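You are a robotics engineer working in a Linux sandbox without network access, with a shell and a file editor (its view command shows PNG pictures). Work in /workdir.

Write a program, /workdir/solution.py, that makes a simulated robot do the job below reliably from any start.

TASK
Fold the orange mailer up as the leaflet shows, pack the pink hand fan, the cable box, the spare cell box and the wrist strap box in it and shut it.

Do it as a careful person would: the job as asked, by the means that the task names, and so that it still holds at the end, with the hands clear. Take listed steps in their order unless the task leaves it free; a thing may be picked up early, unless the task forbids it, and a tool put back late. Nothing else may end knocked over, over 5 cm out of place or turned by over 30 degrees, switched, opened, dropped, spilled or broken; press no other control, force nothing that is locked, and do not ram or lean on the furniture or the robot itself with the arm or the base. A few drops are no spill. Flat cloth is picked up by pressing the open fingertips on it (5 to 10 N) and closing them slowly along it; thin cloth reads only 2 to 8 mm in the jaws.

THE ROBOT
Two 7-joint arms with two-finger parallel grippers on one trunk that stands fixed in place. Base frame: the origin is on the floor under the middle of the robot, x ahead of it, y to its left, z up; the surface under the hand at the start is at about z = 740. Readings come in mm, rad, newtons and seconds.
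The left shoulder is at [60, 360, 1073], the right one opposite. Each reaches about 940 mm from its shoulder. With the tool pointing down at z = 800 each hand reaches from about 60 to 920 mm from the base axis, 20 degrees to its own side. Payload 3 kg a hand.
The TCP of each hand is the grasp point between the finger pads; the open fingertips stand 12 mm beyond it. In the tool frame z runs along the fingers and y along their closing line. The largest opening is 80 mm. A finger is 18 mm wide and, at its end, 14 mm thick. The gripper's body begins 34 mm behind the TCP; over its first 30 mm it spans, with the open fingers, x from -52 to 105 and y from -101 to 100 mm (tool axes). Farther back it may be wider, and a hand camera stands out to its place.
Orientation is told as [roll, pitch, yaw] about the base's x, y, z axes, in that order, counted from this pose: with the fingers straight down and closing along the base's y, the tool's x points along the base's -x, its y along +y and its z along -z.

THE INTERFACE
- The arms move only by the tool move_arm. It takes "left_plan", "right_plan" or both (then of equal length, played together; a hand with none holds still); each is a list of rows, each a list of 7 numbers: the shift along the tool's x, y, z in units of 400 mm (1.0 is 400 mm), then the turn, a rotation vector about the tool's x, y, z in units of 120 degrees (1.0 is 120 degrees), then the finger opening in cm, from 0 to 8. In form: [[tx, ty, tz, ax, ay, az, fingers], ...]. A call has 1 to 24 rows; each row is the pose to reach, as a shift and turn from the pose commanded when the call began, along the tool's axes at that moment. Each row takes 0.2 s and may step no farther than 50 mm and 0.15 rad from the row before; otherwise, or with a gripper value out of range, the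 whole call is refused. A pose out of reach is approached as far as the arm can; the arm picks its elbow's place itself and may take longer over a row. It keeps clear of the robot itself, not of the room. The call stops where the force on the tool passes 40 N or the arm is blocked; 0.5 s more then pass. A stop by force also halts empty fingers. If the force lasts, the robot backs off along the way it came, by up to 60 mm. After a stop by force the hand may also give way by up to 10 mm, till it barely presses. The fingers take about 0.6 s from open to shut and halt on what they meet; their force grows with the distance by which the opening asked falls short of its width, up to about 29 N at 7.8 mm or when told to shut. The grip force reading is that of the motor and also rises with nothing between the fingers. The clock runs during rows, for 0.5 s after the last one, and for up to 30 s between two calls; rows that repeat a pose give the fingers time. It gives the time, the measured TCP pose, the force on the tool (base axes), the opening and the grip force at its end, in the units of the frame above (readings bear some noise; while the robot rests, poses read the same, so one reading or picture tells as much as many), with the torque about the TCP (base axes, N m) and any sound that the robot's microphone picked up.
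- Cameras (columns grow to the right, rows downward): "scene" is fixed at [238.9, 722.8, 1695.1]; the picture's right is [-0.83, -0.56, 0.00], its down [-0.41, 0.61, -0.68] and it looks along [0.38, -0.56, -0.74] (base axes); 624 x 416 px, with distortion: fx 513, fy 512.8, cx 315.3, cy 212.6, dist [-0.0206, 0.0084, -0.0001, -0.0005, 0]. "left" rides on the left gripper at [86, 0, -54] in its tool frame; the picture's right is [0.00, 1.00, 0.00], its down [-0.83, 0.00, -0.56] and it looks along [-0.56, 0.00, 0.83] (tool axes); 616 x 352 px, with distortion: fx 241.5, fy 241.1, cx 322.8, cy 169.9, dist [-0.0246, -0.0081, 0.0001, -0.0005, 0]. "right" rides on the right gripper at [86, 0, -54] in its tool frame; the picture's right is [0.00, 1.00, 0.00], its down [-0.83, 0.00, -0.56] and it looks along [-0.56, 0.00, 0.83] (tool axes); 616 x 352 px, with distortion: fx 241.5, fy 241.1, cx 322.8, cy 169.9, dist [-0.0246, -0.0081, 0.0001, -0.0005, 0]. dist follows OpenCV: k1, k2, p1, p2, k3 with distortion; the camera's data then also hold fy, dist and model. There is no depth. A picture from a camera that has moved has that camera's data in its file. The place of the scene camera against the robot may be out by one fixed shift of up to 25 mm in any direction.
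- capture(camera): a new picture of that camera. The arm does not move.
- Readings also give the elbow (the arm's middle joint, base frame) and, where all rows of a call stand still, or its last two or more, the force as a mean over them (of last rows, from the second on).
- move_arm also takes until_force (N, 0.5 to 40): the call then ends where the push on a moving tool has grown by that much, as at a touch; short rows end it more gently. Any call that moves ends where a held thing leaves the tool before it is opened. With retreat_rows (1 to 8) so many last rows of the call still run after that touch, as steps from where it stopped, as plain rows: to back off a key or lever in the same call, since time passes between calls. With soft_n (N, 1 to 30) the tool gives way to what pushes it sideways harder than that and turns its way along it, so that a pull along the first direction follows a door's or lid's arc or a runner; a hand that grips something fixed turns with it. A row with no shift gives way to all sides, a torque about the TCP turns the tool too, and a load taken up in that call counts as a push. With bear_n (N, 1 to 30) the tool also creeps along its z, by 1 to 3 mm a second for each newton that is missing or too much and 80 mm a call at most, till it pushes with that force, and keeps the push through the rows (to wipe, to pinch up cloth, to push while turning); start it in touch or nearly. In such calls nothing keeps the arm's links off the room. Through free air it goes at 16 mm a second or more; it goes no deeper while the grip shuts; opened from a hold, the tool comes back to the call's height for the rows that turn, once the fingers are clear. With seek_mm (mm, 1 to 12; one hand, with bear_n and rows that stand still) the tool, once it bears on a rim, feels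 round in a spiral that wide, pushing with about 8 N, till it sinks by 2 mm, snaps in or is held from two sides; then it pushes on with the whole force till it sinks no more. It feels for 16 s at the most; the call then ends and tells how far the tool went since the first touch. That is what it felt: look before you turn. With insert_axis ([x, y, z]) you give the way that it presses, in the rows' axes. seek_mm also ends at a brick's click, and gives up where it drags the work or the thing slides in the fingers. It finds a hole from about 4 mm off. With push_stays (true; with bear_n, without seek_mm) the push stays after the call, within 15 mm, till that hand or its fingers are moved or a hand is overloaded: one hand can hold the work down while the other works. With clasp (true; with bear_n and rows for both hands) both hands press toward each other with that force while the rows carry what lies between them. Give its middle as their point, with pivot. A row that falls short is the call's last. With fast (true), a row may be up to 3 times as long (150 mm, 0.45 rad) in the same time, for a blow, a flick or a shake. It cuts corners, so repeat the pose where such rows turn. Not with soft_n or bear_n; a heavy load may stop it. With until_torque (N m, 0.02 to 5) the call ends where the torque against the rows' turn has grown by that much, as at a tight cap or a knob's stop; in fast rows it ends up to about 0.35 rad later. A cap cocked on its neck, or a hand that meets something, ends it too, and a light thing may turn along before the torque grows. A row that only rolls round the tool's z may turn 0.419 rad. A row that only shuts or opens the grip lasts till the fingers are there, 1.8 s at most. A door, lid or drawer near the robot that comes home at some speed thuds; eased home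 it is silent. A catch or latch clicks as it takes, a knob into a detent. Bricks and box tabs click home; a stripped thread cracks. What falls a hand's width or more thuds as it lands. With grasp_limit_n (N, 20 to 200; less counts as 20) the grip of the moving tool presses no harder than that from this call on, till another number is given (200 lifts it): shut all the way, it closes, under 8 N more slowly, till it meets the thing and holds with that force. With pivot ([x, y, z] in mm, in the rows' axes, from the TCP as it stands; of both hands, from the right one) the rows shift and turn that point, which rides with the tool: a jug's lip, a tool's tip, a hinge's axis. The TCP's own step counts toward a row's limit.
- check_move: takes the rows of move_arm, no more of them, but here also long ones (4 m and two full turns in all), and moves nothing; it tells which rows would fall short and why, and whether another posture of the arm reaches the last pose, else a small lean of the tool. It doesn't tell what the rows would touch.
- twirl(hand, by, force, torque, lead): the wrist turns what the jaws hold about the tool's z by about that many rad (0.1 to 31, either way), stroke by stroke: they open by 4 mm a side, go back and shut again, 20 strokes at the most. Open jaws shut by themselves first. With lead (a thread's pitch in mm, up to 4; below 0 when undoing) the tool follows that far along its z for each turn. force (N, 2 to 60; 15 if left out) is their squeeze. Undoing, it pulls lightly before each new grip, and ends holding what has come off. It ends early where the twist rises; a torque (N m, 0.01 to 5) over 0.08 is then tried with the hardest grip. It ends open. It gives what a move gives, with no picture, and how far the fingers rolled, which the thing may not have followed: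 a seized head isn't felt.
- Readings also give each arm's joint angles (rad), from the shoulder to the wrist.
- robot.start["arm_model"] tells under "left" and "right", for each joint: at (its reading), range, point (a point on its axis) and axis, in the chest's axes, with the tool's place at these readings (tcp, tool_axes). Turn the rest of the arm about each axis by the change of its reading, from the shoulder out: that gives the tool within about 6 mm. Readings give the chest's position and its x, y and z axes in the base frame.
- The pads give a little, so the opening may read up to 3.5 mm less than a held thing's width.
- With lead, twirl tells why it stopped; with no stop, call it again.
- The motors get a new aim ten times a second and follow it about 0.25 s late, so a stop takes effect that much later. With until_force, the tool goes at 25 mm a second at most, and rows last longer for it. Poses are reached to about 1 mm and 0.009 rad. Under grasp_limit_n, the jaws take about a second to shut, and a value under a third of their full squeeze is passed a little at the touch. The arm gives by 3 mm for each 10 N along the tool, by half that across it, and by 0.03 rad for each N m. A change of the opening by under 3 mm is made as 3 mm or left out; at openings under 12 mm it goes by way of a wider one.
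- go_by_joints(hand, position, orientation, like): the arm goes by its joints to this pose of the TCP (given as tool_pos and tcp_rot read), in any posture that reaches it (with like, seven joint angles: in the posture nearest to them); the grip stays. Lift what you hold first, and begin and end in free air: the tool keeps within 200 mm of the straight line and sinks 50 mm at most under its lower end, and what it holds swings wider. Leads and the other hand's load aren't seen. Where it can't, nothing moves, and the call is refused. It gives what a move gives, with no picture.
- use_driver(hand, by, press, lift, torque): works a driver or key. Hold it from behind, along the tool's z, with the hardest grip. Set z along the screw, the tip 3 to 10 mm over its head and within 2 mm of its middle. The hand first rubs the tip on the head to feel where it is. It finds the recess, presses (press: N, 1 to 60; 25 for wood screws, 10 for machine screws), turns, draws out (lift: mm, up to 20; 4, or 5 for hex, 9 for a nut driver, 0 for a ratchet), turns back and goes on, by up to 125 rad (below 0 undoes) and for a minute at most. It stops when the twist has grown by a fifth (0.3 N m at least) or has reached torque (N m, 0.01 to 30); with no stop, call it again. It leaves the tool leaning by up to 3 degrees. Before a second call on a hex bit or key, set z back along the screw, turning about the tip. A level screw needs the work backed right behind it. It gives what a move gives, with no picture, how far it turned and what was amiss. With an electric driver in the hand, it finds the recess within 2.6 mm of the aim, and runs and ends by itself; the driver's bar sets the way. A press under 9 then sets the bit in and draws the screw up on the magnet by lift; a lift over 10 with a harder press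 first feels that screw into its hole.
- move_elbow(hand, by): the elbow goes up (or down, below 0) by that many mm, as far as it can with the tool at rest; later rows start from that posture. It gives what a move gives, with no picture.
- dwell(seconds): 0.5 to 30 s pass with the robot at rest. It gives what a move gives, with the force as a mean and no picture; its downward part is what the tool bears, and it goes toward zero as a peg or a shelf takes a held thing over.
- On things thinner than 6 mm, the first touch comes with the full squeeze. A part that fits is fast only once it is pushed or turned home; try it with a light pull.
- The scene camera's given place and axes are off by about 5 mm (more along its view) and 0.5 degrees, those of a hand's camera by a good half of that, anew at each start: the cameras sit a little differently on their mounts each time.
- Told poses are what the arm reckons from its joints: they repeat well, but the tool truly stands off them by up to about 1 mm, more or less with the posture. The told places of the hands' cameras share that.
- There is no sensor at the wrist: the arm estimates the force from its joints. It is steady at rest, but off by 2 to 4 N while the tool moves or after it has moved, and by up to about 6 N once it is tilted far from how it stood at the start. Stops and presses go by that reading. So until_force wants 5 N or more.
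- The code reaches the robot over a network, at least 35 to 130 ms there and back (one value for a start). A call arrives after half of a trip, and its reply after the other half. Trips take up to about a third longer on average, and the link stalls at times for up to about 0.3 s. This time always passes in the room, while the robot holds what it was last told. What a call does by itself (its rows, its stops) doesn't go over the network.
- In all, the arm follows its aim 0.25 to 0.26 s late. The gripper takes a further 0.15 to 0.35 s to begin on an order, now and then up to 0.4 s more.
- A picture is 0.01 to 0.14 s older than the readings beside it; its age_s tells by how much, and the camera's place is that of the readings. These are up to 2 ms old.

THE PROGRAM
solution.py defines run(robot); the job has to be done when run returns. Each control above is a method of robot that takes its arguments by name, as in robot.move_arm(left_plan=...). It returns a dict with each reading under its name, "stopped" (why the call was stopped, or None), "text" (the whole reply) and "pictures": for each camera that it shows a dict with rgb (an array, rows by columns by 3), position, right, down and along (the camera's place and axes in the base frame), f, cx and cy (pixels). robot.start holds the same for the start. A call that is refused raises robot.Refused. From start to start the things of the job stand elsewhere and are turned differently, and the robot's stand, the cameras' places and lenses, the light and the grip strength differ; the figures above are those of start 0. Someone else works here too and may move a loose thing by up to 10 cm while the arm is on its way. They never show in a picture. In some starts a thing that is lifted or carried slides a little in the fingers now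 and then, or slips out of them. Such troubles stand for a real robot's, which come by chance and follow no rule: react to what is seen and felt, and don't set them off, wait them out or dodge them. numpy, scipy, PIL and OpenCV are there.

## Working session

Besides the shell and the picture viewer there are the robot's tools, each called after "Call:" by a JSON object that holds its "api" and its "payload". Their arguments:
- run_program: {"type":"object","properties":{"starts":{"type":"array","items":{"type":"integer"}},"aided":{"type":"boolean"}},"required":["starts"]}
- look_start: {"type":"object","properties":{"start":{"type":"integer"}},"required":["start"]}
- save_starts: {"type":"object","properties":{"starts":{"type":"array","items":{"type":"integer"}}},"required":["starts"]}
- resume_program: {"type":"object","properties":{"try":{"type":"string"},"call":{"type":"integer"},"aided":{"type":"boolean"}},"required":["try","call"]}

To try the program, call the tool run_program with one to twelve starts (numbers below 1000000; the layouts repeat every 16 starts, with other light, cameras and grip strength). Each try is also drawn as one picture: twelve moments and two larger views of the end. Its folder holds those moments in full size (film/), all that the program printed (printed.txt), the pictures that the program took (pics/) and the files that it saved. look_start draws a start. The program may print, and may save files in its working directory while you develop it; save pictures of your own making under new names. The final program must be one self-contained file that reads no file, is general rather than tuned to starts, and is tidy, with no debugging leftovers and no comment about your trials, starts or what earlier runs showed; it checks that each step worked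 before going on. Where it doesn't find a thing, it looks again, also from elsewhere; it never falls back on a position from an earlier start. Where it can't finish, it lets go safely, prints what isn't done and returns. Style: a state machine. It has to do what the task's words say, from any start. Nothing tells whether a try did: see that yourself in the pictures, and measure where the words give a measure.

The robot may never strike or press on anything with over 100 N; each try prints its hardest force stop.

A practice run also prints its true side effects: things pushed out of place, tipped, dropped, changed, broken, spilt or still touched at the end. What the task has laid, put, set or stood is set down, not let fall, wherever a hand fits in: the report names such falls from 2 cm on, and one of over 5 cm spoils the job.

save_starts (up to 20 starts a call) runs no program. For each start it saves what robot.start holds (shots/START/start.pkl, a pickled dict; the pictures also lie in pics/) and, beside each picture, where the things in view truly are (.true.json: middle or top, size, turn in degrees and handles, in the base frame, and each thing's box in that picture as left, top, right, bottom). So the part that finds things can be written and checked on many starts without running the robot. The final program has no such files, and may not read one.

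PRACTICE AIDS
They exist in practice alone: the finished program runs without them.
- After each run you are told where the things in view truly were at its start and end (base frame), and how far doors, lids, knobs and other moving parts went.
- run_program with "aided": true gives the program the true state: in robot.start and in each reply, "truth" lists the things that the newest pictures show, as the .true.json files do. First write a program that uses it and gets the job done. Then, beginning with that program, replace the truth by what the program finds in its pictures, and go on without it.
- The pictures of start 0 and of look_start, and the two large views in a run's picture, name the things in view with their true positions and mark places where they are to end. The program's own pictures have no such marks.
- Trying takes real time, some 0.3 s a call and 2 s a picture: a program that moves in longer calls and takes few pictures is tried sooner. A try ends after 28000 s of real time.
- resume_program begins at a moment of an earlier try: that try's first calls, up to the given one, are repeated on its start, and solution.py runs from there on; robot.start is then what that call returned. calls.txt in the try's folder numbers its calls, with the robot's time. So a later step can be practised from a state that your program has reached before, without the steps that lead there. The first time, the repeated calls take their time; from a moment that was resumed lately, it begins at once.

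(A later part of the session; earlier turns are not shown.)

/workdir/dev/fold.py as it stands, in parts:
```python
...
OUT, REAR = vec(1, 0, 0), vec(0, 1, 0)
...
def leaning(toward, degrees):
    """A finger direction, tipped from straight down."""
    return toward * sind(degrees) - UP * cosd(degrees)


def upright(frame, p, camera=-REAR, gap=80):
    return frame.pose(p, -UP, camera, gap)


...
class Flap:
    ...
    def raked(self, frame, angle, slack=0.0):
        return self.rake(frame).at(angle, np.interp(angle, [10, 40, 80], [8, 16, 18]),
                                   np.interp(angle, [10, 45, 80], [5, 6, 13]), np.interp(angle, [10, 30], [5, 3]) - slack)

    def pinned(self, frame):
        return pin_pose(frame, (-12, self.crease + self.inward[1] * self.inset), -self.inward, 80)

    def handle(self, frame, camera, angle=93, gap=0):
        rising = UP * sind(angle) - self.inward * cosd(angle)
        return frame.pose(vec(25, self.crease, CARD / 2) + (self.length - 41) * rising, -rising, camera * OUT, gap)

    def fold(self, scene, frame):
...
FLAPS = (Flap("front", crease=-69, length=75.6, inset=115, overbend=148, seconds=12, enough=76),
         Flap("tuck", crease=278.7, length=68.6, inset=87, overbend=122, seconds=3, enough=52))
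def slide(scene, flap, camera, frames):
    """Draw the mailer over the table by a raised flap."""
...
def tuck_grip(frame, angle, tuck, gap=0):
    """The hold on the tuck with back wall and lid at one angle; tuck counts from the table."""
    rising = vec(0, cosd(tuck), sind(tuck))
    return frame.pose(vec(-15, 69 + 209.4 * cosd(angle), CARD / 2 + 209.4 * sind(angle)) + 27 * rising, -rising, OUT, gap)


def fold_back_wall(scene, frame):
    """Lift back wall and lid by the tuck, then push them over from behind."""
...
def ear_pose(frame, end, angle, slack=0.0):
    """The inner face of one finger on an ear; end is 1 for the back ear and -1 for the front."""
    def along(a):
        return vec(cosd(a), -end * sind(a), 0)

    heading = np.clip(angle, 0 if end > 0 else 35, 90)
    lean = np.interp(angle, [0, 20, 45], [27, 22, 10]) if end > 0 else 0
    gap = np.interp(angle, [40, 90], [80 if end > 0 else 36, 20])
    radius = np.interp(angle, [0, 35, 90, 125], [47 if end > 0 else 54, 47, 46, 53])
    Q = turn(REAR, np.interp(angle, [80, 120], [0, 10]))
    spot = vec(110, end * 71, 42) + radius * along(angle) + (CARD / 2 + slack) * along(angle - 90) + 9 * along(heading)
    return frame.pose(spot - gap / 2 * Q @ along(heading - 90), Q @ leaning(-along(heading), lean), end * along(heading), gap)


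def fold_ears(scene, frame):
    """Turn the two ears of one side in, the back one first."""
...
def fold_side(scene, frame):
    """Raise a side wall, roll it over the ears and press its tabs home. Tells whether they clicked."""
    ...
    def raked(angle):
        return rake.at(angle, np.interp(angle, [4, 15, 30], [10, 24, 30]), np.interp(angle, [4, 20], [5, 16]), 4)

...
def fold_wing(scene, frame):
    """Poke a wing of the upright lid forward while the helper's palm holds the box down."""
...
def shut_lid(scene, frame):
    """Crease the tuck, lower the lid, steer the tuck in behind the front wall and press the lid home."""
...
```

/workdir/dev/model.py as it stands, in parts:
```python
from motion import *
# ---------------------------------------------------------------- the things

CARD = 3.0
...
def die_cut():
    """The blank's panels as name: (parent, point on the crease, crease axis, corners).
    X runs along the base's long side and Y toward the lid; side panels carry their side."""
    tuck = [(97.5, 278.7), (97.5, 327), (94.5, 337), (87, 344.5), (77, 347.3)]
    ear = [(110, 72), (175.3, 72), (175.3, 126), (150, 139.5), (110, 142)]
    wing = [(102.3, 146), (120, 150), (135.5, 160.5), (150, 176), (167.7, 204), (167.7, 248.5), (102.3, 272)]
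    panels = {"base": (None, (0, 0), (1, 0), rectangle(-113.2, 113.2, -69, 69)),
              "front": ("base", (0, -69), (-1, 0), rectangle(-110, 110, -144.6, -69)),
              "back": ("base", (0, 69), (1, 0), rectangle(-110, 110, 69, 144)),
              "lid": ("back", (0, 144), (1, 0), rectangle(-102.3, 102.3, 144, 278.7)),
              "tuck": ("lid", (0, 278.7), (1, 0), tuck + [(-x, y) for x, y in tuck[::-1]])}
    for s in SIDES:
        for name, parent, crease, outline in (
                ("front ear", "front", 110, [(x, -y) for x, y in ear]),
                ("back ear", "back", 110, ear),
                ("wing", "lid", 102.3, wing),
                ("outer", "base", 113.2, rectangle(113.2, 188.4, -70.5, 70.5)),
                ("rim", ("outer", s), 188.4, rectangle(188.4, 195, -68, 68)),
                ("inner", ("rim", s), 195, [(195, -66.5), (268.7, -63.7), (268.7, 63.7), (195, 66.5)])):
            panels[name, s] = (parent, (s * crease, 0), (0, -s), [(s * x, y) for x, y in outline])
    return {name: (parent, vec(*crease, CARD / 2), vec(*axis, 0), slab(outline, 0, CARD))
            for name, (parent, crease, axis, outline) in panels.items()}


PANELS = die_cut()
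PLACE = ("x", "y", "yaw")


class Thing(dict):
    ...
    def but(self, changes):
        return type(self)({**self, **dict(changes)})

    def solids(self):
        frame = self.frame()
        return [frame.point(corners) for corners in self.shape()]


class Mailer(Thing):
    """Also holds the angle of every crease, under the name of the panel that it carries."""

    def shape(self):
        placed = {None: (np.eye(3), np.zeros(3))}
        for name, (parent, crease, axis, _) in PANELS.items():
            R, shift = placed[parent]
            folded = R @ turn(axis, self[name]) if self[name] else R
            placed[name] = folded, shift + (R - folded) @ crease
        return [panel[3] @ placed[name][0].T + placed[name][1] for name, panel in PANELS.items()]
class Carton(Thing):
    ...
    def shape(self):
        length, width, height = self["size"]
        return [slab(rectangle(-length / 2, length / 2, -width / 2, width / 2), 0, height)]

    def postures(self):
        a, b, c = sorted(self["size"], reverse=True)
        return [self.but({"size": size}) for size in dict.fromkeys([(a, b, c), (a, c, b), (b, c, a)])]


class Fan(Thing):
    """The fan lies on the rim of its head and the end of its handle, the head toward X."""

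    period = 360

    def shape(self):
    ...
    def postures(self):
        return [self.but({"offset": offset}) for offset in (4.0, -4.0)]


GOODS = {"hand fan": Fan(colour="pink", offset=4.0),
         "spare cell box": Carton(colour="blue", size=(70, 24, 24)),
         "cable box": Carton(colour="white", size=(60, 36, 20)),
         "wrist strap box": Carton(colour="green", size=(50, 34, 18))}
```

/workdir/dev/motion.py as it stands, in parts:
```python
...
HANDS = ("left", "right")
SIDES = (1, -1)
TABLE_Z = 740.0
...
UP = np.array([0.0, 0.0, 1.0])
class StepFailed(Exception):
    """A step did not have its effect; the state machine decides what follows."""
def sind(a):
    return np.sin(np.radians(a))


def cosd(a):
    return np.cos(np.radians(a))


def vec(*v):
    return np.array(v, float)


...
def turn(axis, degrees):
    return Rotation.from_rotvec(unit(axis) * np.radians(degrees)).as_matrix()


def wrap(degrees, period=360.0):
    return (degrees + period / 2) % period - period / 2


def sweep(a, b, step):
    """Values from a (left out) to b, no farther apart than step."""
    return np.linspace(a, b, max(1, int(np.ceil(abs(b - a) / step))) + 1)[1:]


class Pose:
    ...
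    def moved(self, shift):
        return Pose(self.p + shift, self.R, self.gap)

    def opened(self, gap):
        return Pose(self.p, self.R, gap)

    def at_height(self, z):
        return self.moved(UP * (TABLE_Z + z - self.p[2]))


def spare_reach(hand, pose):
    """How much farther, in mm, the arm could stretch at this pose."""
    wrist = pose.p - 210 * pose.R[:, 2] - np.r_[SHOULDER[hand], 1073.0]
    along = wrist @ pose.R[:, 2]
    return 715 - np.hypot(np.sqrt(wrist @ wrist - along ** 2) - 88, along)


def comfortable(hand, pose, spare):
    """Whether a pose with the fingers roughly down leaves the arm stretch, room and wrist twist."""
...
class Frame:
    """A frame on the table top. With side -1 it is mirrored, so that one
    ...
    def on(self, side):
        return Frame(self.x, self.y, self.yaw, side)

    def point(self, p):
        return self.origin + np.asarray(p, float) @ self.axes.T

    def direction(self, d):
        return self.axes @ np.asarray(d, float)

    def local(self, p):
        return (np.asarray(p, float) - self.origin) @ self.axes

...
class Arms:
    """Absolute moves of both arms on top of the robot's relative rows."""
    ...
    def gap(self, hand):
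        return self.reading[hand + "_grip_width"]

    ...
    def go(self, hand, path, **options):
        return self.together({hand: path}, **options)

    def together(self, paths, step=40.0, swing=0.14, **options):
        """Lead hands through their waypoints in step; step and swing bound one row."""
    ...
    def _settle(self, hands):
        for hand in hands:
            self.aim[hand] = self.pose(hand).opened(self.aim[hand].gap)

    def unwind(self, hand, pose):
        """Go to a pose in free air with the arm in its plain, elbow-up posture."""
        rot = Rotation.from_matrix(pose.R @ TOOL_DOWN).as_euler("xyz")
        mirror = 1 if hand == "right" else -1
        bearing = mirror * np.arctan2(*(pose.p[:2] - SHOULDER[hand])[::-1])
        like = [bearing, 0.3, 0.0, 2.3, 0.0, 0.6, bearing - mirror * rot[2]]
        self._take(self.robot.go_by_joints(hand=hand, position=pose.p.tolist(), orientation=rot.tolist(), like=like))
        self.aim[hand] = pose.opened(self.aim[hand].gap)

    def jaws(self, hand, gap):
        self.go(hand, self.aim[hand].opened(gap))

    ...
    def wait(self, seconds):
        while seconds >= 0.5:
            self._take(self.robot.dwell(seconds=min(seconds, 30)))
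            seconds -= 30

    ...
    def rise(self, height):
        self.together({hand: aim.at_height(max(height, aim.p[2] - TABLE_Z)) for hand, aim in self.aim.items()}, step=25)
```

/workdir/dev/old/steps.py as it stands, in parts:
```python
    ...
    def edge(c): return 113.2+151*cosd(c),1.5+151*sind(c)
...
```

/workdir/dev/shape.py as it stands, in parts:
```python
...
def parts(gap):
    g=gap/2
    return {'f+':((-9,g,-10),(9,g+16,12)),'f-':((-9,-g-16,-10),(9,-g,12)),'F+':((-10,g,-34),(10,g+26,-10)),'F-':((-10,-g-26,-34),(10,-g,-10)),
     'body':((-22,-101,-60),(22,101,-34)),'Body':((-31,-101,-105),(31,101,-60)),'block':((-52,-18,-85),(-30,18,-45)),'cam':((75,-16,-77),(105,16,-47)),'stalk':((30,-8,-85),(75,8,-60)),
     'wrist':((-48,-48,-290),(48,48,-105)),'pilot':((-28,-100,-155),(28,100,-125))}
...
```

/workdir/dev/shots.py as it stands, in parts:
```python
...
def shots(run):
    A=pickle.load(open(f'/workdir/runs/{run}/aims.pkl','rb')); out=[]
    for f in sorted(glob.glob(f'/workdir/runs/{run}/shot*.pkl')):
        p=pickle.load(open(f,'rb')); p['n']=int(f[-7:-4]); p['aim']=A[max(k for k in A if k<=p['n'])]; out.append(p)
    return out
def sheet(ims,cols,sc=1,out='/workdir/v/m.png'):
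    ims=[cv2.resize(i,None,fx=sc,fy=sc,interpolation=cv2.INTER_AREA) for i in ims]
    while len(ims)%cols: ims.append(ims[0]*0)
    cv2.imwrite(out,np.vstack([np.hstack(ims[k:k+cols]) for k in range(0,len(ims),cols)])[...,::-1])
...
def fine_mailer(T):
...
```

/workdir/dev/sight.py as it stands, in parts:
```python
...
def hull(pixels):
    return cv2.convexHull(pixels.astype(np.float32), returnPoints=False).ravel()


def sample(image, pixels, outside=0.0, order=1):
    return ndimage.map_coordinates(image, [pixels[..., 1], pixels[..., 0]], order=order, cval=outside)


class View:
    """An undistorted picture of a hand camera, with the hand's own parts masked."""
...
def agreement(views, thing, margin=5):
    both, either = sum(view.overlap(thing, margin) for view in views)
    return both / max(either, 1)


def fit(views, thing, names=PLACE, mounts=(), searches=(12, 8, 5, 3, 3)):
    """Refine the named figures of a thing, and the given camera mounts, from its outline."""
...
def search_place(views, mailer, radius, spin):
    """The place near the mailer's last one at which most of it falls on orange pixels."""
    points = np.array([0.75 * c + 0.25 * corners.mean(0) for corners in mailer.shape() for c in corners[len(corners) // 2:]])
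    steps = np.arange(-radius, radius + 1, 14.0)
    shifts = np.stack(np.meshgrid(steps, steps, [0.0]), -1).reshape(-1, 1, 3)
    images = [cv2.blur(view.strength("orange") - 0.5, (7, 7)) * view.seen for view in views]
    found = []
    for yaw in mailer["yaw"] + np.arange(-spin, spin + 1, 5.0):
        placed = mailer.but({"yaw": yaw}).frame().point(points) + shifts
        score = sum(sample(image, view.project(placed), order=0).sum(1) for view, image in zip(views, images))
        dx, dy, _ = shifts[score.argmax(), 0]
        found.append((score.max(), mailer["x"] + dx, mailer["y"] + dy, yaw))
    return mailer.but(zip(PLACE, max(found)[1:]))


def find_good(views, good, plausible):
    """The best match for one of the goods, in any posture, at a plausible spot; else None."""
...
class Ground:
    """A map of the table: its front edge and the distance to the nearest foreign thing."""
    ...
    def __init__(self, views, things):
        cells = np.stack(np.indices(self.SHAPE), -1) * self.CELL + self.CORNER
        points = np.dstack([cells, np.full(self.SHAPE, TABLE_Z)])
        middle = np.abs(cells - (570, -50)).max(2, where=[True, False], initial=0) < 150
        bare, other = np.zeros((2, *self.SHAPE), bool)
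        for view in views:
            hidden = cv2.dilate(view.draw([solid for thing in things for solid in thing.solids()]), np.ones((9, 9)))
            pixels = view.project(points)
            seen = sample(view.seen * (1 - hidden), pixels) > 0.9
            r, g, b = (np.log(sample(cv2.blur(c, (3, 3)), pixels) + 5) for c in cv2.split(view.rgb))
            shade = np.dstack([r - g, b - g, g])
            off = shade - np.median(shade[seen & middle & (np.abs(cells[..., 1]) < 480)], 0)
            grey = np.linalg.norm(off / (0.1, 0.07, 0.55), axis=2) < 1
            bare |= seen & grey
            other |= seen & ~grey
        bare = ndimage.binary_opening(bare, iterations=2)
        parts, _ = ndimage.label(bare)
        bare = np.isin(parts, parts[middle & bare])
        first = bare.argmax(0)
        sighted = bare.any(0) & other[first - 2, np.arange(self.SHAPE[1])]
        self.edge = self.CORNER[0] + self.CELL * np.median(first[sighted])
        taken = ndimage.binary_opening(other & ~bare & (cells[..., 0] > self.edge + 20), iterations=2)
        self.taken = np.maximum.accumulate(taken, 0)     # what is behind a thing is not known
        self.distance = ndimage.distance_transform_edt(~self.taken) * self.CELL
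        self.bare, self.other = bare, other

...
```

```bash
cd /workdir; python - <<'E'
p='/workdir/dev/model.py'; s=open(p).read()
s=s.replace('''        frame = self.frame()
        return [frame.point(corners) for corners in self.shape()]
''','''        frame = self.frame()
        return [frame.point(corners) + UP * self.get("z", 0) for corners in self.shape()]

    def bounds(self):
        """Boxes around the parts, in the thing's own frame."""
        return [(corners.min(0), corners.max(0)) for corners in self.shape()]

    def cloud(self):
        """Points spread over the tops of the parts."""
        points = [(x, y, high[2] + self.get("z", 0)) for low, high in self.bounds()
                  for x in (low[0], *sweep(low[0], high[0], 15)) for y in (low[1], *sweep(low[1], high[1], 15))]
        return self.frame().point(points)
''')
s=s.replace('''        return [self.but({"size": size}) for size in dict.fromkeys([(a, b, c), (a, c, b), (b, c, a)])]
''','''        return [self.but({"size": size}) for size in dict.fromkeys([(a, b, c), (a, c, b), (b, c, a)])]

    def grips(self):
        """The jaws stop just under the width, since the cartons are soft."""
        length, width, height = self["size"]
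        return [Grip(vec(0, 0, max(7.5, height - 36)), vec(*camera, 0), span, span - 3, span == width)
                for camera, span in (((1, 0), width), ((-1, 0), width), ((0, 1), length), ((0, -1), length))]
''')
s=s.replace('''        return [self.but({"offset": offset}) for offset in (4.0, -4.0)]
''','''        return [self.but({"offset": offset}) for offset in (4.0, -4.0)]

    def grips(self):
        return [Grip(vec(-15, self["offset"], 31), vec(camera, 0, 0), 21.5, 0, camera < 0) for camera in SIDES]
''')
s=s.replace('''PLACE = ("x", "y", "yaw")
''','''PLACE = ("x", "y", "yaw")
Grip = namedtuple("Grip", "tips camera width squeeze packs")
''').replace("from motion import *\n","from collections import namedtuple\nfrom motion import *\n")
open(p,'w').write(s)
E
cat > dev/scene.py <<'E'
from sight import *
from fold import *


class Scene:
    """What the robot knows of the table, and the looks that keep it true."""

    def __init__(self, arms):
        self.arms = arms
        self.mounts = {hand: np.zeros(6) for hand in HANDS}
        self.middle = Frame(500, 0, -90)
        self.mailer = self.ground = None
        self.goods, self.packed = {}, {}

    def view(self, hand):
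        return View(self.arms.robot.capture(camera=hand)["pictures"][hand], self.arms.pose(hand), self.mounts[hand])

    def both_sides(self, spot, fingers, camera):
        return {frame.worker: frame.pose(spot, fingers, camera, 80) for frame in map(self.middle.on, SIDES)}

    def rest_poses(self):
        """High on either side of the mailer, the cameras on it."""
        return self.both_sides((300, 20, 260), leaning(-OUT, 15), OUT)

    def views_from(self, poses):
        self.arms.together({hand: [pose, pose] for hand, pose in poses.items()})
        return [self.view(hand) for hand in poses]

    def wide_views(self):
        return (self.views_from(self.both_sides((230, -100, 330), -UP, -REAR)) + self.views_from(self.rest_poses())
                + self.views_from(self.both_sides((250, 60, 330), -UP, REAR)))

    def survey(self):
        """Find the flat blank, true the cameras on it, and find the goods and the free table."""
        views = self.wide_views()
        blank = Mailer(dict.fromkeys(PANELS, 0.0), colour="orange", x=self.middle.x + 40, y=self.middle.y, yaw=0)
        blank = fit(views, search_place(views[:2], blank, 294, 180))
        blank = fit(views, blank, mounts=list(self.mounts.values()), searches=(6, 4, 3, 3))
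        if agreement(views, blank) < 0.9:
            raise StepFailed("no flat mailer is in sight")
        self.find_goods(views, GOODS)
        self.ground = Ground(views[:2] + views[4:], [blank, *self.goods.values()])
        self.mailer = blank

    def find_goods(self, views, names):
        for name in names:
            found = find_good(views, GOODS[name], lambda p: 200 < p[0] < 920 and abs(p[1]) < 700)
            if found:
                self.goods[name] = found

    def track(self, expected):
        """Look at the mailer from rest; expected holds the likely angles of the creases just worked on."""
        self.middle = Frame(np.clip(self.mailer["x"], 470, 580), np.clip(self.mailer["y"], -110, 60), -90)
        views = self.views_from(self.rest_poses())
        self.mailer = refit_mailer(views, self.mailer, expected)

    def confirm(self, hand):
        """Make sure, just before touching it, that the mailer is still where it was."""
        self.view(hand)
E
cat >> dev/sight.py <<'E'


def refit_mailer(views, mailer, expected):
    """The mailer's place and crease angles; those named in expected may have changed by any amount."""
    mailer = fit(views, mailer.but(expected), searches=(12, 8))
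    for name, likely in expected.items():
        mailer = max((mailer.but({name: angle}) for angle in (likely, *range(0, 121, 12))),
                     key=lambda m: agreement(views, m, 30) - abs(m[name] - likely) / 30000)
    return fit(views, mailer, (*PLACE, *(name for name in PANELS if mailer[name])), searches=(8, 5, 3, 3))
E
cat > dev/plan.py <<'E'
from scene import *
# ---------------------------------------------------------------- planning
# A zone is a list of boxes, in the mailer's frame, that the card or the hands will pass through.

MARGIN = 12.0
MIDDLE = vec(0, 59, 0)                       # the blank's centre of mass, and the centre of its turns


def space(half_width, y0, y1, underside=0):
    return vec(-half_width, min(y0, y1), underside), vec(half_width, max(y0, y1), 1000)


STATION_ZONE = [space(100, 0, 350), space(175, -145, 272), space(262, -165, 185), space(310, -50, 50),
                space(335, -105, 105, 45), space(410, -25, 25, 40), space(430, -105, 175, 90), space(110, 0, 385, 90)]


def clearance(boxes, points):
    """How far each point stays from the nearest box; below 0 inside one."""
    low, high = np.moveaxis(np.array(boxes), 1, 0)
    return np.maximum(low - points[:, None], points[:, None] - high).max(2).min(1)


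def card_zone(mailer):
    return [(low, vec(*high[:2], 1000)) for low, high in mailer.bounds()]


def flap_zone(mailer, flap):
    def beyond(distance):
        return flap.crease - flap.inward[1] * (flap.length + distance)

    return card_zone(mailer) + [space(60, 0, beyond(32)), space(120, 0, beyond(75), 45), space(45, 0, beyond(135), 40)]


def slide_zone(mailer, flap):
    return card_zone(mailer) + [space(130, flap.crease - 105, flap.crease + 105, 80)]


class Planner:
    """Chooses where the mailer is worked on, how it gets there and where goods wait."""

    def __init__(self, scene):
        self.scene, self.mailer, self.ground = scene, scene.mailer, scene.ground
        self.clouds = {name: good.cloud() for name, good in scene.goods.items()}

    def in_the_way(self, zone, frames):
        return [name for name, cloud in self.clouds.items()
                if any(clearance(zone, frame.local(cloud)).min() < MARGIN for frame in frames)]

    def hindrance(self, zone, frames):
        """A cost in mm of travel for goods to clear away, and for nearing other things or the table's edge."""
        room = np.array([min(clearance(zone, frame.local(self.ground.obstacles)).min(initial=99) - 25,
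                             frame.point(MIDDLE)[0] - self.ground.edge - 55) for frame in frames])
        return 60 * len(self.in_the_way(zone, frames)) - 20 * np.minimum(room, 0).sum()

    def station(self):
        """The place, square to the robot, where the box is erected, packed and shut."""
        frames = [Frame(x, y, -90, 1 if y <= 0 else -1) for x in range(440, 541, 10) for y in range(-90, 61, 10)]
        frames = [f for f in frames if spare_reach(f.worker, tuck_grip(f, 0, 97)) > 5]
        return min(frames, key=lambda f: abs(f.x - 505) + abs(f.y) / 2 + 10 * max(0, self.ground.edge + 85 - f.x)
                   + self.hindrance(STATION_ZONE, [f]))

    def can_fold(self, flap, frame, spare):
        pin = flap.pinned(frame)
        return (frame.side * frame.direction(flap.inward)[1] > -0.2 and pin.p[0] > self.ground.edge + 20 + spare
                and all(comfortable(frame.worker, flap.raked(frame, a), spare) for a in (25, 10, 120))
                and comfortable(frame.helper, pin, spare))

    def place_to_fold(self, flap, station):
        """A place where this flap can be raised, not far off the way to the station."""
        ends = self.mailer.frame(), station

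        def travel(frame):
            return sum(np.hypot(np.linalg.norm(frame.point(MIDDLE) - end.point(MIDDLE)), 3 * wrap(frame.yaw - end.yaw))
                       for end in ends)

        frames = [Frame(x, y, yaw, side) for x in range(380, 641, 20) for y in range(-200, 161, 30)
                  for yaw in range(-180, 180, 12) for side in SIDES]
        workable = islice((f for f in sorted(frames, key=travel) if self.can_fold(flap, f, 35)), 120)
        zone = flap_zone(self.mailer, flap)
        return sorted(workable, key=lambda f: travel(f) + self.hindrance(zone, [f]))

    def route(self, handles, goals):
        """The handle, the side of its hand's camera and the frames on the way to the first goal that can be had."""
        start = self.mailer.frame()
        for goal in goals:
            spin, shift = wrap(goal.yaw - start.yaw), goal.point(MIDDLE) - start.point(MIDDLE)
            routes = []
            for detour in product((0, -40, 40, -80, 80), repeat=2):
                frames = []
                for t in np.linspace(0, 1, 9):
                    middle = start.point(MIDDLE) + t * shift + sind(180 * t) * vec(*detour, 0)
                    frames.append(Frame(*(middle - turn(UP, start.yaw + t * spin) @ MIDDLE)[:2], start.yaw + t * spin))
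                routes += [(np.hypot(*detour) + self.hindrance(slide_zone(self.mailer, flap), frames), flap, frames)
                           for flap in handles]
            for _, flap, frames in sorted(routes, key=lambda route: route[0]):
                own_side = -1 if frames[4].point((0, flap.crease, 0))[1] > 0 else 1
                for side, camera in product((own_side, -own_side), SIDES):
                    mirrored = [frame.on(side) for frame in frames]
                    if all(comfortable(f.worker, flap.handle(f, camera, 86), 8) for f in mirrored):
                        return flap, camera, mirrored
        raise StepFailed("the mailer can't be brought into reach")

    def grip(self, name):
        """The best way to take one of the goods, as (hand, grip, pose); grips fit for packing come first."""
        good, choices = self.scene.goods[name], []
        others = np.vstack([self.ground.obstacles] + [cloud for other, cloud in self.clouds.items() if other != name])
        hand = HANDS[int(good["y"] < self.mailer["y"])]
        for grip, play in product(good.grips(), (28, 12)):
            pose = upright(good.frame(), grip.tips, grip.camera, min(80, grip.width + play))
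            reach = pose.gap / 2 + 15
            fingers = [(vec(-9, -reach, -35), vec(9, reach, 50))]
            if comfortable(hand, pose, 0) and clearance(fingers, (others - pose.p) @ pose.R).min(initial=99) > 3:
                choices.append((not grip.packs, -play, pose.R[0, 0], hand, grip, pose))
        return min(choices, key=lambda choice: choice[:3], default=(None,) * 6)[3:]

    def parking(self, name, hand, pose, claims):
        """The least shift that takes one of the goods out of all claims, each a zone with its frames."""
        cloud, card = self.clouds[name], card_zone(self.mailer)
        others = [other for other in self.scene.goods.values() if other is not self.scene.goods[name]]
        for shift in sorted((vec(*s, 0) for s in product(range(-320, 321, 16), repeat=2)), key=np.linalg.norm):
            if (self.ground.is_free(cloud + shift, 30) and comfortable(hand, pose.moved(shift), 25)
                    and all(clearance(other.bounds(), other.frame().local(cloud + shift)).min() > 36 for other in others)
                    and all(clearance(zone, frame.local(cloud + shift)).min() > 2 * MARGIN
                            for zone, frames in claims for frame in frames)
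                    and all(clearance(card, self.mailer.frame().local(cloud + t * shift)).min() > -60 for t in (0.3, 0.5, 0.7))):
                return shift
        raise StepFailed(f"there is no free spot for the {name}")
E
sed -i '1i from itertools import islice, product' dev/plan.py
cat > dev/pack.py <<'E'
from plan import *
# ---------------------------------------------------------------- packing
# The gripper is as wide as the box, so it leans to bring its fingertips down to the floor.

SLOTS = {"spare cell box": (-66, -21, 21.5), "cable box": (-13, -24, 11), "wrist strap box": (47, -29, -16)}


def take(scene, name, packing):
    """Grip one of the goods after a look from straight above. Returns the hand, the grip and its pose."""
    arms = scene.arms
    for _ in range(3):
        hand, grip, pose = Planner(scene).grip(name)
        if not grip or packing and not grip.packs:
            raise StepFailed(f"the fingers have no room at the {name}")
        if np.linalg.norm(arms.aim[hand].p - pose.at_height(110).p) < 15:
            break
        arms.go(hand, [pose.at_height(min(200, arms.aim[hand].p[2] - TABLE_Z))] + [pose.at_height(110)] * 2)
        found = find_good([scene.view(hand)], GOODS[name], lambda p: np.linalg.norm(p - pose.p) < 170)
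        if not found:
            del scene.goods[name]
            raise StepFailed(f"the {name} is gone")
        scene.goods[name] = found
    else:
        raise StepFailed(f"the {name} keeps moving")
    arms.go(hand, pose.moved(35 * UP), step=15)
    arms.go(hand, pose, until_force=8)
    arms.jaws(hand, grip.squeeze)
    if abs(arms.gap(hand) - grip.width) > 4 or arms.reading[hand + "_grasp_force"] < 3:
        raise StepFailed(f"the {name} is not in the jaws")
    arms.carrying = True
    return hand, grip, arms.aim[hand]


def let_go(arms, hand, grip):
    arms.carrying = False
    arms.jaws(hand, grip.width + 6)
    arms.go(hand, arms.aim[hand].moved(-24 * arms.aim[hand].R[:, 2]), step=6)
    arms.go(hand, arms.aim[hand].at_height(135), step=20)


def park(scene, name, claims):
    """Set one of the goods down where it is out of the way."""
    arms = scene.arms
    hand, grip, pose = take(scene, name, packing=False)
    shift = Planner(scene).parking(name, hand, pose, claims)
    good = scene.goods.pop(name)
    arms.go(hand, [pose.moved(40 * UP), pose.moved(shift + 40 * UP), pose.moved(shift + 12 * UP)], step=18)
    arms.go(hand, pose.moved(shift + UP), step=3)
    let_go(arms, hand, grip)
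    scene.goods[name] = good.but({"x": good["x"] + shift[0], "y": good["y"] + shift[1]})


def carry_to(arms, hand, frame, pose):
    """Take the load round the upright lid and in over a side wall."""
    side = 1 if hand == "right" else -1
    lifted = arms.aim[hand].at_height(pose.p[2] - TABLE_Z)
    way = [upright(frame, (330 * side, y, pose.p[2] - TABLE_Z - 7), frame.axes.T @ pose.R[:, 0], pose.gap)
           for y in (frame.local(lifted.p)[1], -50)]
    arms.go(hand, [lifted, *way, pose], step=25)


def pack_fan(scene, name):
    arms = scene.arms
    hand, grip, _ = take(scene, name, packing=True)
    frame = scene.mailer.frame(1 if hand == "left" else -1)
    del scene.goods[name]

    def over_box(y, z, gap=0):
        Q = turn(OUT, 12) @ turn(REAR, 8)
        return frame.pose((-15, y, z), Q @ -UP, Q @ -OUT, gap)

    carry_to(arms, hand, frame.on(1), over_box(-42, 135))
    arms.go(hand, [over_box(-23, 125), over_box(-22, 90)], step=10)
    arms.go(hand, over_box(-22, 48), step=4)
    arms.carrying = False
    arms.jaws(hand, 26)
    arms.wait(0.5)
    arms.go(hand, over_box(-22, 70, 26), step=5)
    arms.go(hand, [over_box(-30, 100, 26), over_box(-60, 130, 26)])
    return hand


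def push_fan_back(scene, fan):
    """Slide the fan against the back wall, which leaves the front of the box to the cartons."""
    arms = scene.arms
    frame = scene.mailer.frame(1 if cosd(fan["yaw"] - scene.mailer["yaw"]) > 0 else -1)
    way = [upright(frame, p, gap=50) for p in ((290, -50, 150), (-15, -52, 120))]
    arms.go(frame.worker, way)
    arms.go(frame.worker, upright(frame, (-15, -52, 36), gap=50), step=9)
    arms.go(frame.worker, upright(frame, (-15, 12, 36), gap=50), step=6)
    arms.go(frame.worker, [upright(frame, p, gap=50) for p in ((-15, 0, 36), (-15, -10, 130))], step=20)
    return frame.worker


def pack_carton(scene, name):
    arms, frame = scene.arms, scene.mailer.frame()
    hand, grip, _ = take(scene, name, packing=True)
    x, y, roll = SLOTS[name]
    del scene.goods[name]

    def over_slot(z):
        return frame.pose((x, y, z), leaning(-OUT, roll), -REAR, grip.squeeze)

    floor = CARD + 1.5 + grip.tips[2] * cosd(roll) + grip.width / 2 * abs(sind(roll))
    carry_to(arms, hand, frame, over_slot(floor + 95))
    arms.go(hand, over_slot(floor + 25), step=12)
    arms.go(hand, over_slot(floor), step=4)
    let_go(arms, hand, grip)
    return hand


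def look_inside(scene, hand):
    """Take stock of the open box."""
    frame = scene.mailer.frame(1 if hand == "right" else -1)
    views = scene.views_from({hand: upright(frame, (0, -10, 140))})
    scene.packed = {}
    for name in GOODS.keys() - scene.goods.keys():
        found = find_good(views, GOODS[name].but({"z": CARD}), lambda p: (np.abs(frame.local(p)[:2]) < (105, 68)).all())
        if found:
            scene.packed[name] = found
    scene.arms.go(hand, upright(frame, (290, -40, 170)))
E
cat > dev/job.py <<'E'
from collections import Counter
from functools import partial
from pack import *
# ---------------------------------------------------------------- the state machine


class Job:
    """Each state is a method that returns the next one. After every piece of hand work
    comes `check`, which looks at the mailer, and `choose`, which goes by what was seen."""

    TRIES = 4

    def __init__(self, robot):
        self.arms = Arms(robot)
        self.scene = Scene(self.arms)
        self.station = None
        self.expected, self.latched, self.tries = {}, set(), Counter()

    def run(self, state):
        while state:
            try:
                state = state()
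            except (StepFailed, self.arms.robot.Refused) as trouble:
                print("Backing off:", trouble)
                state = self.recover

    def attempt(self, state, subject, *details):
        self.tries[state, subject] += 1
        return partial(state, subject, *details) if self.tries[state, subject] <= self.TRIES else self.give_up

    def with_room(self, zone, frames, *work):
        """That piece of work, or first the clearing away of goods that lie in its zone."""
        for name in Planner(self.scene).in_the_way(zone, frames):
            return self.attempt(self.clear_away, name, [(zone, frames), (STATION_ZONE, [self.station])])
        return self.attempt(*work)

    def survey(self):
        self.scene.survey()
        self.station = Planner(self.scene).station()
        return self.check

    def check(self):
        self.scene.track(self.expected)
        self.expected = {}
        for hand, pose in self.scene.rest_poses().items():
            self.arms.unwind(hand, pose)
        return self.choose

    def choose(self):
        scene, mailer = self.scene, self.scene.mailer
        if GOODS.keys() - scene.goods.keys() - scene.packed.keys():
            return self.attempt(self.search_goods, len(scene.packed))
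        planner = Planner(scene)
        flat = [flap for flap in FLAPS if mailer[flap.name] < flap.enough and mailer["back"] < 35]
        for flap, side in product(flat, SIDES):
            if planner.can_fold(flap, mailer.frame(side), 12):
                return self.with_room(flap_zone(mailer, flap), [mailer.frame()], self.raise_flap, flap, side)
        astray = np.linalg.norm(mailer.frame().point(250 * REAR) - self.station.point(250 * REAR))
        if flat or astray > (15 if mailer["back"] < 35 else 50) or abs(wrap(mailer["yaw"] - self.station.yaw)) > 9:
            goals = planner.place_to_fold(flat[0], self.station) if flat else [self.station]
            handles = [flap for flap in FLAPS if flap not in flat] if mailer["back"] < 35 else FLAPS[:1]
            flap, camera, frames = planner.route(handles, goals)
            return self.with_room(slide_zone(mailer, flap), frames, self.move_mailer, flap, camera, frames)
        ears = [side for side in SIDES if min(mailer["front ear", side], mailer["back ear", side]) < 55]
        if mailer["back"] < 77 and len(ears) == 2:
            return self.with_room(STATION_ZONE, [self.station], self.raise_back, self.station.side)
        for side in ears:
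            return self.attempt(self.turn_ears, side)
        for side in set(SIDES) - self.latched:
            return self.attempt(self.lock_side, side)
        for name, good in scene.packed.items():
            if isinstance(good, Fan) and len(scene.packed) == 1 and mailer.frame().local(good.frame().origin)[1] < 20:
                return self.attempt(self.stow_fan, name)
        for name in GOODS:
            if name in scene.goods:
                return self.attempt(self.pack, name)
        if mailer["lid"] > 86:
            return None
        for side in SIDES:
            if mailer["wing", side] < 68 and mailer["lid"] < 20:
                return self.attempt(self.turn_wing, side)
        return self.attempt(self.shut, self.station.side)

    def search_goods(self, _):
        self.scene.find_goods(self.scene.wide_views(), GOODS.keys() - self.scene.packed.keys())
        return self.check

    def clear_away(self, name, claims):
        park(self.scene, name, claims + [(card_zone(self.scene.mailer), [self.scene.mailer.frame()])])
        return self.check

    def raise_flap(self, flap, side):
        self.expected = {flap.name: flap.enough + 10}
        flap.fold(self.scene, self.scene.mailer.frame(side))
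        return self.check

    def move_mailer(self, flap, camera, frames):
        slide(self.scene, flap, camera, frames)
        return self.check

    def raise_back(self, side):
        self.expected = {"back": 85, "lid": 1, "tuck": 3}
        fold_back_wall(self.scene, self.scene.mailer.frame(side))
        return self.check

    def turn_ears(self, side):
        self.expected = {("back ear", side): 79, ("front ear", side): 79}
        fold_ears(self.scene, self.scene.mailer.frame(side))
        return self.check

    def lock_side(self, side):
        self.expected = {(name, side): 90 for name in ("outer", "rim", "inner", "back ear", "front ear")}
        if fold_side(self.scene, self.scene.mailer.frame(side)):
            self.latched.add(side)
        return self.check

    def pack(self, name):
        put_in = pack_fan if isinstance(GOODS[name], Fan) else pack_carton
        look_inside(self.scene, put_in(self.scene, name))
        return self.check

    def stow_fan(self, name):
        look_inside(self.scene, push_fan_back(self.scene, self.scene.packed[name]))
        return self.check

    def turn_wing(self, side):
        self.expected = {("wing", side): 82}
        fold_wing(self.scene, self.scene.mailer.frame(side))
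        return self.check

    def shut(self, side):
        self.expected = {"lid": 90, "tuck": 90, ("wing", 1): 90, ("wing", -1): 90}
        shut_lid(self.scene, self.scene.mailer.frame(side))
        return self.check

    def recover(self):
        self.tries[self.recover] += 1
        if self.tries[self.recover] > 6 * self.TRIES:
            return self.give_up
        self.arms.back_off()
        return self.check if self.scene.mailer else self.survey

    def give_up(self):
        print("Not done")


def run(robot):
    job = Job(robot)
    job.run(job.survey)
E
python - <<'E'
p='/workdir/dev/motion.py'; s=open(p).read()
s=s.replace('''        """Go to a pose in free air with the arm in its plain, elbow-up posture."""
''','''        """If the shoulder has wound itself up, come to this pose again in the plain, elbow-up posture."""
        if abs(self.reading[hand + "_joint angles"][2]) < 1.2:
            return
''')
s+='''
    def back_off(self):
        """Let go of whatever is held and draw both hands up out of the work."""
        self.carrying = False
        self._settle(HANDS)
        self.together({hand: aim.opened(max(self.pose(hand).gap, min(self.gap(hand) + 16, 50))) for hand, aim in self.aim.items()})
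        self.together({hand: aim.moved(-aim.R[:, 2] * (30 + 110 * (aim.R[2, 2] > -0.5)) + 10 * UP)
                       for hand, aim in self.aim.items()}, step=12)
        self.rise(300)
'''
open(p,'w').write(s)
p='/workdir/dev/sight.py'; s=open(p).read()
a=s.index('        taken = ndimage.binary_opening(other'); b=s.index('\n\ndef refit_mailer')
s=s[:a]+'''        self.span = cells[bare][:, 1].min(), cells[bare][:, 1].max()
        taken = ndimage.binary_opening(other & ~bare & (cells[..., 0] > self.edge + 20) & bare.any(0), iterations=2)
        taken = np.maximum.accumulate(taken, 0)          # what is behind a thing is not known
        rim = cells[taken & ~ndimage.binary_erosion(taken, border_value=1)][::2]
        self.obstacles = np.column_stack([rim, np.full(len(rim), TABLE_Z + 150)])
        self.distance = ndimage.distance_transform_edt(~taken) * self.CELL

    def is_free(self, points, room):
        """Whether all points lie on the table with that much room around them."""
        x, y, _ = points.T
        return (x.min() > self.edge + room and self.span[0] + room / 2 < y.min() and y.max() < self.span[1] - room / 2
                and sample(self.distance, ((points[:, :2] - self.CORNER) / self.CELL)[:, ::-1], order=0).min() > room)
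'''+s[b:]
open(p,'w').write(s)
E
cat > dev/t5.py <<'E'
# offline planner simulation on recorded surveys
from shots import *
from job import *
import sys,time,os
class FA: pass
def scene_of(run):
    P=shots(run)[:6]; sc=Scene(FA()); V=[view(p,sc.mounts) for p in P]; sc.wide_views=lambda:V; sc.survey(); return sc
def px(P): return np.round(np.c_[(700-P[:,1])/3.5,(1100-P[:,0])/3.5]).astype(np.int32)
def poly(im,t,c):
    for S in t.solids(): q=px(S); cv2.polylines(im,[q[hull(q)]],True,c,1)
ims=[]
for run in sys.argv[1:]:
    f=f'/tmp/sc_{run}.pkl'
    if os.path.exists(f): sc=pickle.load(open(f,'rb'))
    else: sc=scene_of(run); del sc.wide_views; pickle.dump(sc,open(f,'wb'))
    j=Job.__new__(Job); j.scene=sc; j.tries=Counter(); j.latched=set(); t0=time.time()
    j.station=Planner(sc).station(); o=f'{run[-2:]} e{sc.ground.edge:.0f} {sc.ground.span[0]:.0f} st({j.station.x},{j.station.y})'
    im=np.zeros((270,400,3),np.uint8); q=px(sc.ground.obstacles); q=q[(q>=0).all(1)&(q[:,0]<400)&(q[:,1]<270)]; im[q[:,1],q[:,0]]=255; im[int((1100-sc.ground.edge)/3.5),:int((700-sc.ground.span[0])/3.5)]=128
    poly(im,sc.mailer,(120,60,0))
    for g in sc.goods.values(): poly(im,g,(255,0,255))
    try:
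      for k in range(16):
        st=j.choose(); n=st.func.__name__; a=st.args
        if n=='raise_flap': sc.mailer[a[0].name]=a[0].enough+10; o+=f' {a[0].name}{a[1]:+d}'
        elif n=='move_mailer':
            F=a[2][-1]; o+=f' slide[{a[0].name} {F.worker[0]} c{a[1]} {F.x:.0f},{F.y:.0f},{F.yaw:.0f} h{Planner(sc).hindrance(slide_zone(sc.mailer,a[0]),a[2]):.0f}]'; sc.mailer.update(x=F.x,y=F.y,yaw=F.yaw); poly(im,sc.mailer,(0,90,160)); cv2.polylines(im,[px(np.array([f.point(MIDDLE) for f in a[2]]))],False,(255,255,0))
        elif n=='clear_away':
            pl=Planner(sc); h,g,p=pl.grip(a[0]); s=pl.parking(a[0],h,p,a[1]+[(card_zone(sc.mailer),[sc.mailer.frame()])]); G=sc.goods[a[0]]; G=sc.goods[a[0]]=G.but(dict(x=G['x']+s[0],y=G['y']+s[1])); poly(im,G,(0,255,0)); o+=f' park[{a[0][:5]} {s[0]:.0f},{s[1]:.0f}]'
        else: break
    except Exception as e: o+=' FAIL '+repr(e)
    poly(im,sc.mailer,(255,140,0)); ims.append(im); print(o,round(time.time()-t0))
sheet(ims,4)
E
cd dev; python t5.py 054_start{16,17,18,19,20,21,22,23}
```

```text
16 e345 -750 st(500,10) front+1 slide[front r c1 400,-20,-72 h0] tuck-1 park[hand  128,80] slide[front r c1 500,10,-90 h0] 1
17 e350 -750 st(500,20) front+1 slide[front l c1 460,40,-120 h159] tuck+1 slide[front l c1 500,20,-90 h0] park[hand  0,112] 1
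18 e395 -525 st(500,30) front+1 slide[front r c1 400,-20,-72 h0] tuck-1 park[hand  96,112] slide[front r c1 500,30,-90 h0] 1
19 e300 -750 st(510,-10) front+1 slide[front r c1 460,10,-120 h0] tuck+1 slide[front l c1 510,-10,-90 h0] FAIL StepFailed('there is no free spot for the hand fan') 1
20 e250 -710 st(440,-70) park[spare 160,-96] front+1 park[hand  0,128] tuck-1 slide[tuck l c1 440,-70,-90 h247] 0Traceback (most recent call last):
  File "/workdir/dev/t5.py", line 15, in <module>
    else: sc=scene_of(run); del sc.wide_views; pickle.dump(sc,open(f,'wb'))
             ~~~~~~~~^^^^^
  File "/workdir/dev/t5.py", line 7, in scene_of
    P=shots(run)[:6]; sc=Scene(FA()); V=[view(p,sc.mounts) for p in P]; sc.wide_views=lambda:V; sc.survey(); return sc
                                                                                                ~~~~~~~~~^^
  File "/workdir/dev/scene.py", line 40, in survey
    raise StepFailed("no flat mailer is in sight")
motion.StepFailed: no flat mailer is in sight
```

View /workdir/v/m.png

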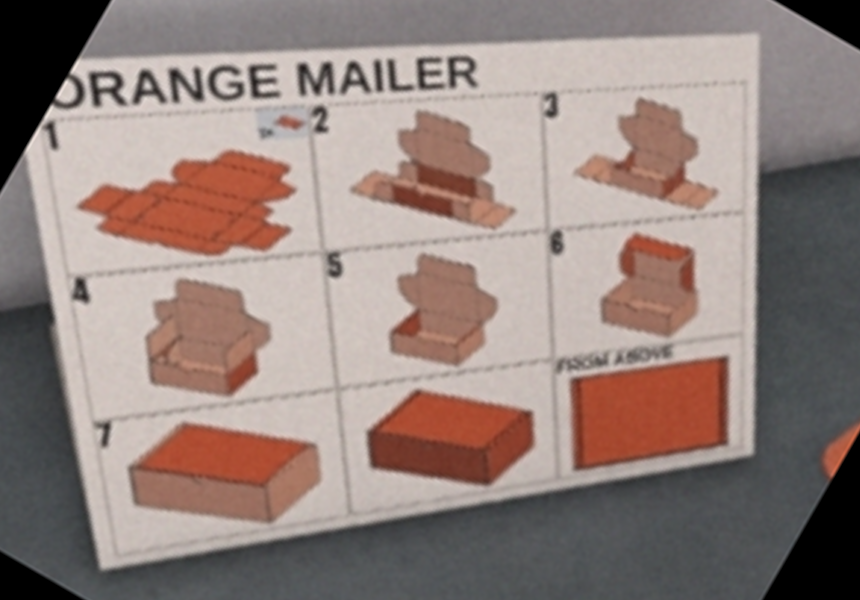

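```bash
cd /workdir/dev; cat > t6.py <<'E'
from shots import *
from scene import *
for s in range(16,24):
    P=shots(f'054_start{s}')[:6]; mounts={h:np.zeros(6) for h in HANDS}; V=[view(p,mounts) for p in P]; tm=fine_mailer(P[-1]['T'])
    b=Mailer(dict.fromkeys(PANELS,0.0),colour='orange',x=540,y=0,yaw=0); c=search_place(V[:2],b,294,180); m=fit(V,c); m2=fit(V,m,mounts=list(mounts.values()),searches=(6,4,3,3))
    print(s,[[round(wrap(q[k]-tm[k]),1) for k in PLACE] for q in (c,m,m2)],round(agreement(V,m2),3),[round(agreement([v],m2),2) for v in V])
E
python t6.py | sed 's/np.float64//g'
```

```text
16 [[(-2.4), (-4.7), (1.6)], [(-0.8), (-0.1), (0.5)], [(-0.9), (0.8), (0.3)]] 0.987 [(0.99), (0.99), (0.98), (0.98), (0.99), (0.99)]
17 [[(-3.0), (-7.2), (1.5)], [(0.3), (-0.8), (-0.1)], [(-0.7), (0.1), (0.0)]] 0.987 [(0.99), (0.99), (0.99), (0.98), (0.99), (0.99)]
18 [[(-1.2), (2.0), (-2.1)], [(1.0), (1.4), (0.0)], [(0.6), (0.5), (-0.1)]] 0.988 [(0.99), (0.99), (0.98), (0.99), (0.99), (0.99)]
19 [[(-3.4), (-0.3), (-0.3)], [(0.6), (1.0), (-0.1)], [(1.0), (-0.8), (-0.0)]] 0.989 [(0.99), (0.99), (0.99), (0.99), (0.99), (0.99)]
20 [[(-13.8), (-0.8), (-0.8)], [(-1.2), (1.3), (0.2)], [(0.5), (1.3), (0.0)]] 0.989 [(0.99), (0.99), (0.98), (0.99), (0.99), (0.99)]
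21 [[(97.5), (0.7), (133.3)], [(79.7), (4.0), (133.4)], [(76.7), (5.3), (132.3)]] 0.854 [(0.91), (0.86), (0.79), (0.8), (0.9), (0.85)]
22 [[(-9.0), (2.0), (1.9)], [(-1.5), (-0.5), (-0.1)], [(-1.7), (0.6), (-0.2)]] 0.988 [(0.99), (0.99), (0.98), (0.99), (0.99), (0.99)]
23 [[(89.1), (29.0), (-128.7)], [(88.4), (26.7), (-129.2)], [(88.6), (26.0), (-129.8)]] 0.82 [(0.86), (0.86), (0.7), (0.78), (0.83), (0.83)]
```

```bash
cd /workdir/dev; python - <<'E'
p='sight.py'; s=open(p).read()
s=s.replace("0.75 * c + 0.25 * corners.mean(0)","0.85 * c + 0.15 * corners.mean(0)")
s=s.replace('''        found.append((score.max(), mailer["x"] + dx, mailer["y"] + dy, yaw))
    return mailer.but(zip(PLACE, max(found)[1:]))''','''        found.append(mailer.but(zip(PLACE, (mailer["x"] + dx, mailer["y"] + dy, yaw))))
    return max(found, key=lambda candidate: agreement(views, candidate, 30))''')
s=s.replace('''        self.span = cells[bare][:, 1].min(), cells[bare][:, 1].max()
        taken = ndimage.binary_opening(other & ~bare & (cells[..., 0] > self.edge + 20) & bare.any(0), iterations=2)
''','''        past_edge = cells[..., 0] > self.edge + 20
        along_table = (bare & past_edge & (cells[..., 0] < self.edge + 300)).sum(0) > 8
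        self.span = cells[0, along_table, 1][[0, -1]]
        taken = ndimage.binary_opening(other & ~bare & past_edge & ndimage.binary_erosion(along_table, iterations=3), iterations=2)
''')
open(p,'w').write(s)
E
rm /tmp/sc_*; python t5.py 054_start{16,17,18,19,20,21,22,23}
```

```text
16 e345 -525 st(500,10) front+1 slide[front r c1 400,-20,-72 h0] tuck-1 park[hand  128,80] slide[front r c1 500,10,-90 h0] 1
17 e350 -525 st(500,20) front+1 slide[front l c1 460,40,-120 h159] tuck+1 slide[front l c1 500,20,-90 h0] park[hand  0,112] 1
18 e395 -525 st(500,30) front+1 park[hand  96,112] slide[front r c1 420,10,-72 h0] tuck-1 slide[front l c1 500,30,-90 h0] 1
19 e300 -580 st(510,-10) front+1 slide[front r c1 460,10,-120 h0] tuck+1 slide[front l c1 510,-10,-90 h0] park[hand  -32,128] 1
20 e250 -575 st(440,-70) park[spare -32,-112] front+1 park[hand  0,128] tuck-1 slide[tuck l c1 440,-70,-90 h295] 0
21 e295 -575 st(500,-10) tuck-1 park[cable 0,-96] slide[tuck r c1 480,-80,-72 h0] front+1 park[hand  48,176] slide[front r c1 500,-10,-90 h0] 2
22 e345 -575 st(500,0) front-1 slide[front r c1 480,-50,-120 h0] tuck+1 park[hand  128,80] slide[front r c1 500,0,-90 h0] 1
23 e245 -525 st(440,0) front-1 tuck+1 slide[front l c1 440,0,-90 h0] park[hand  -48,128] 0
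```

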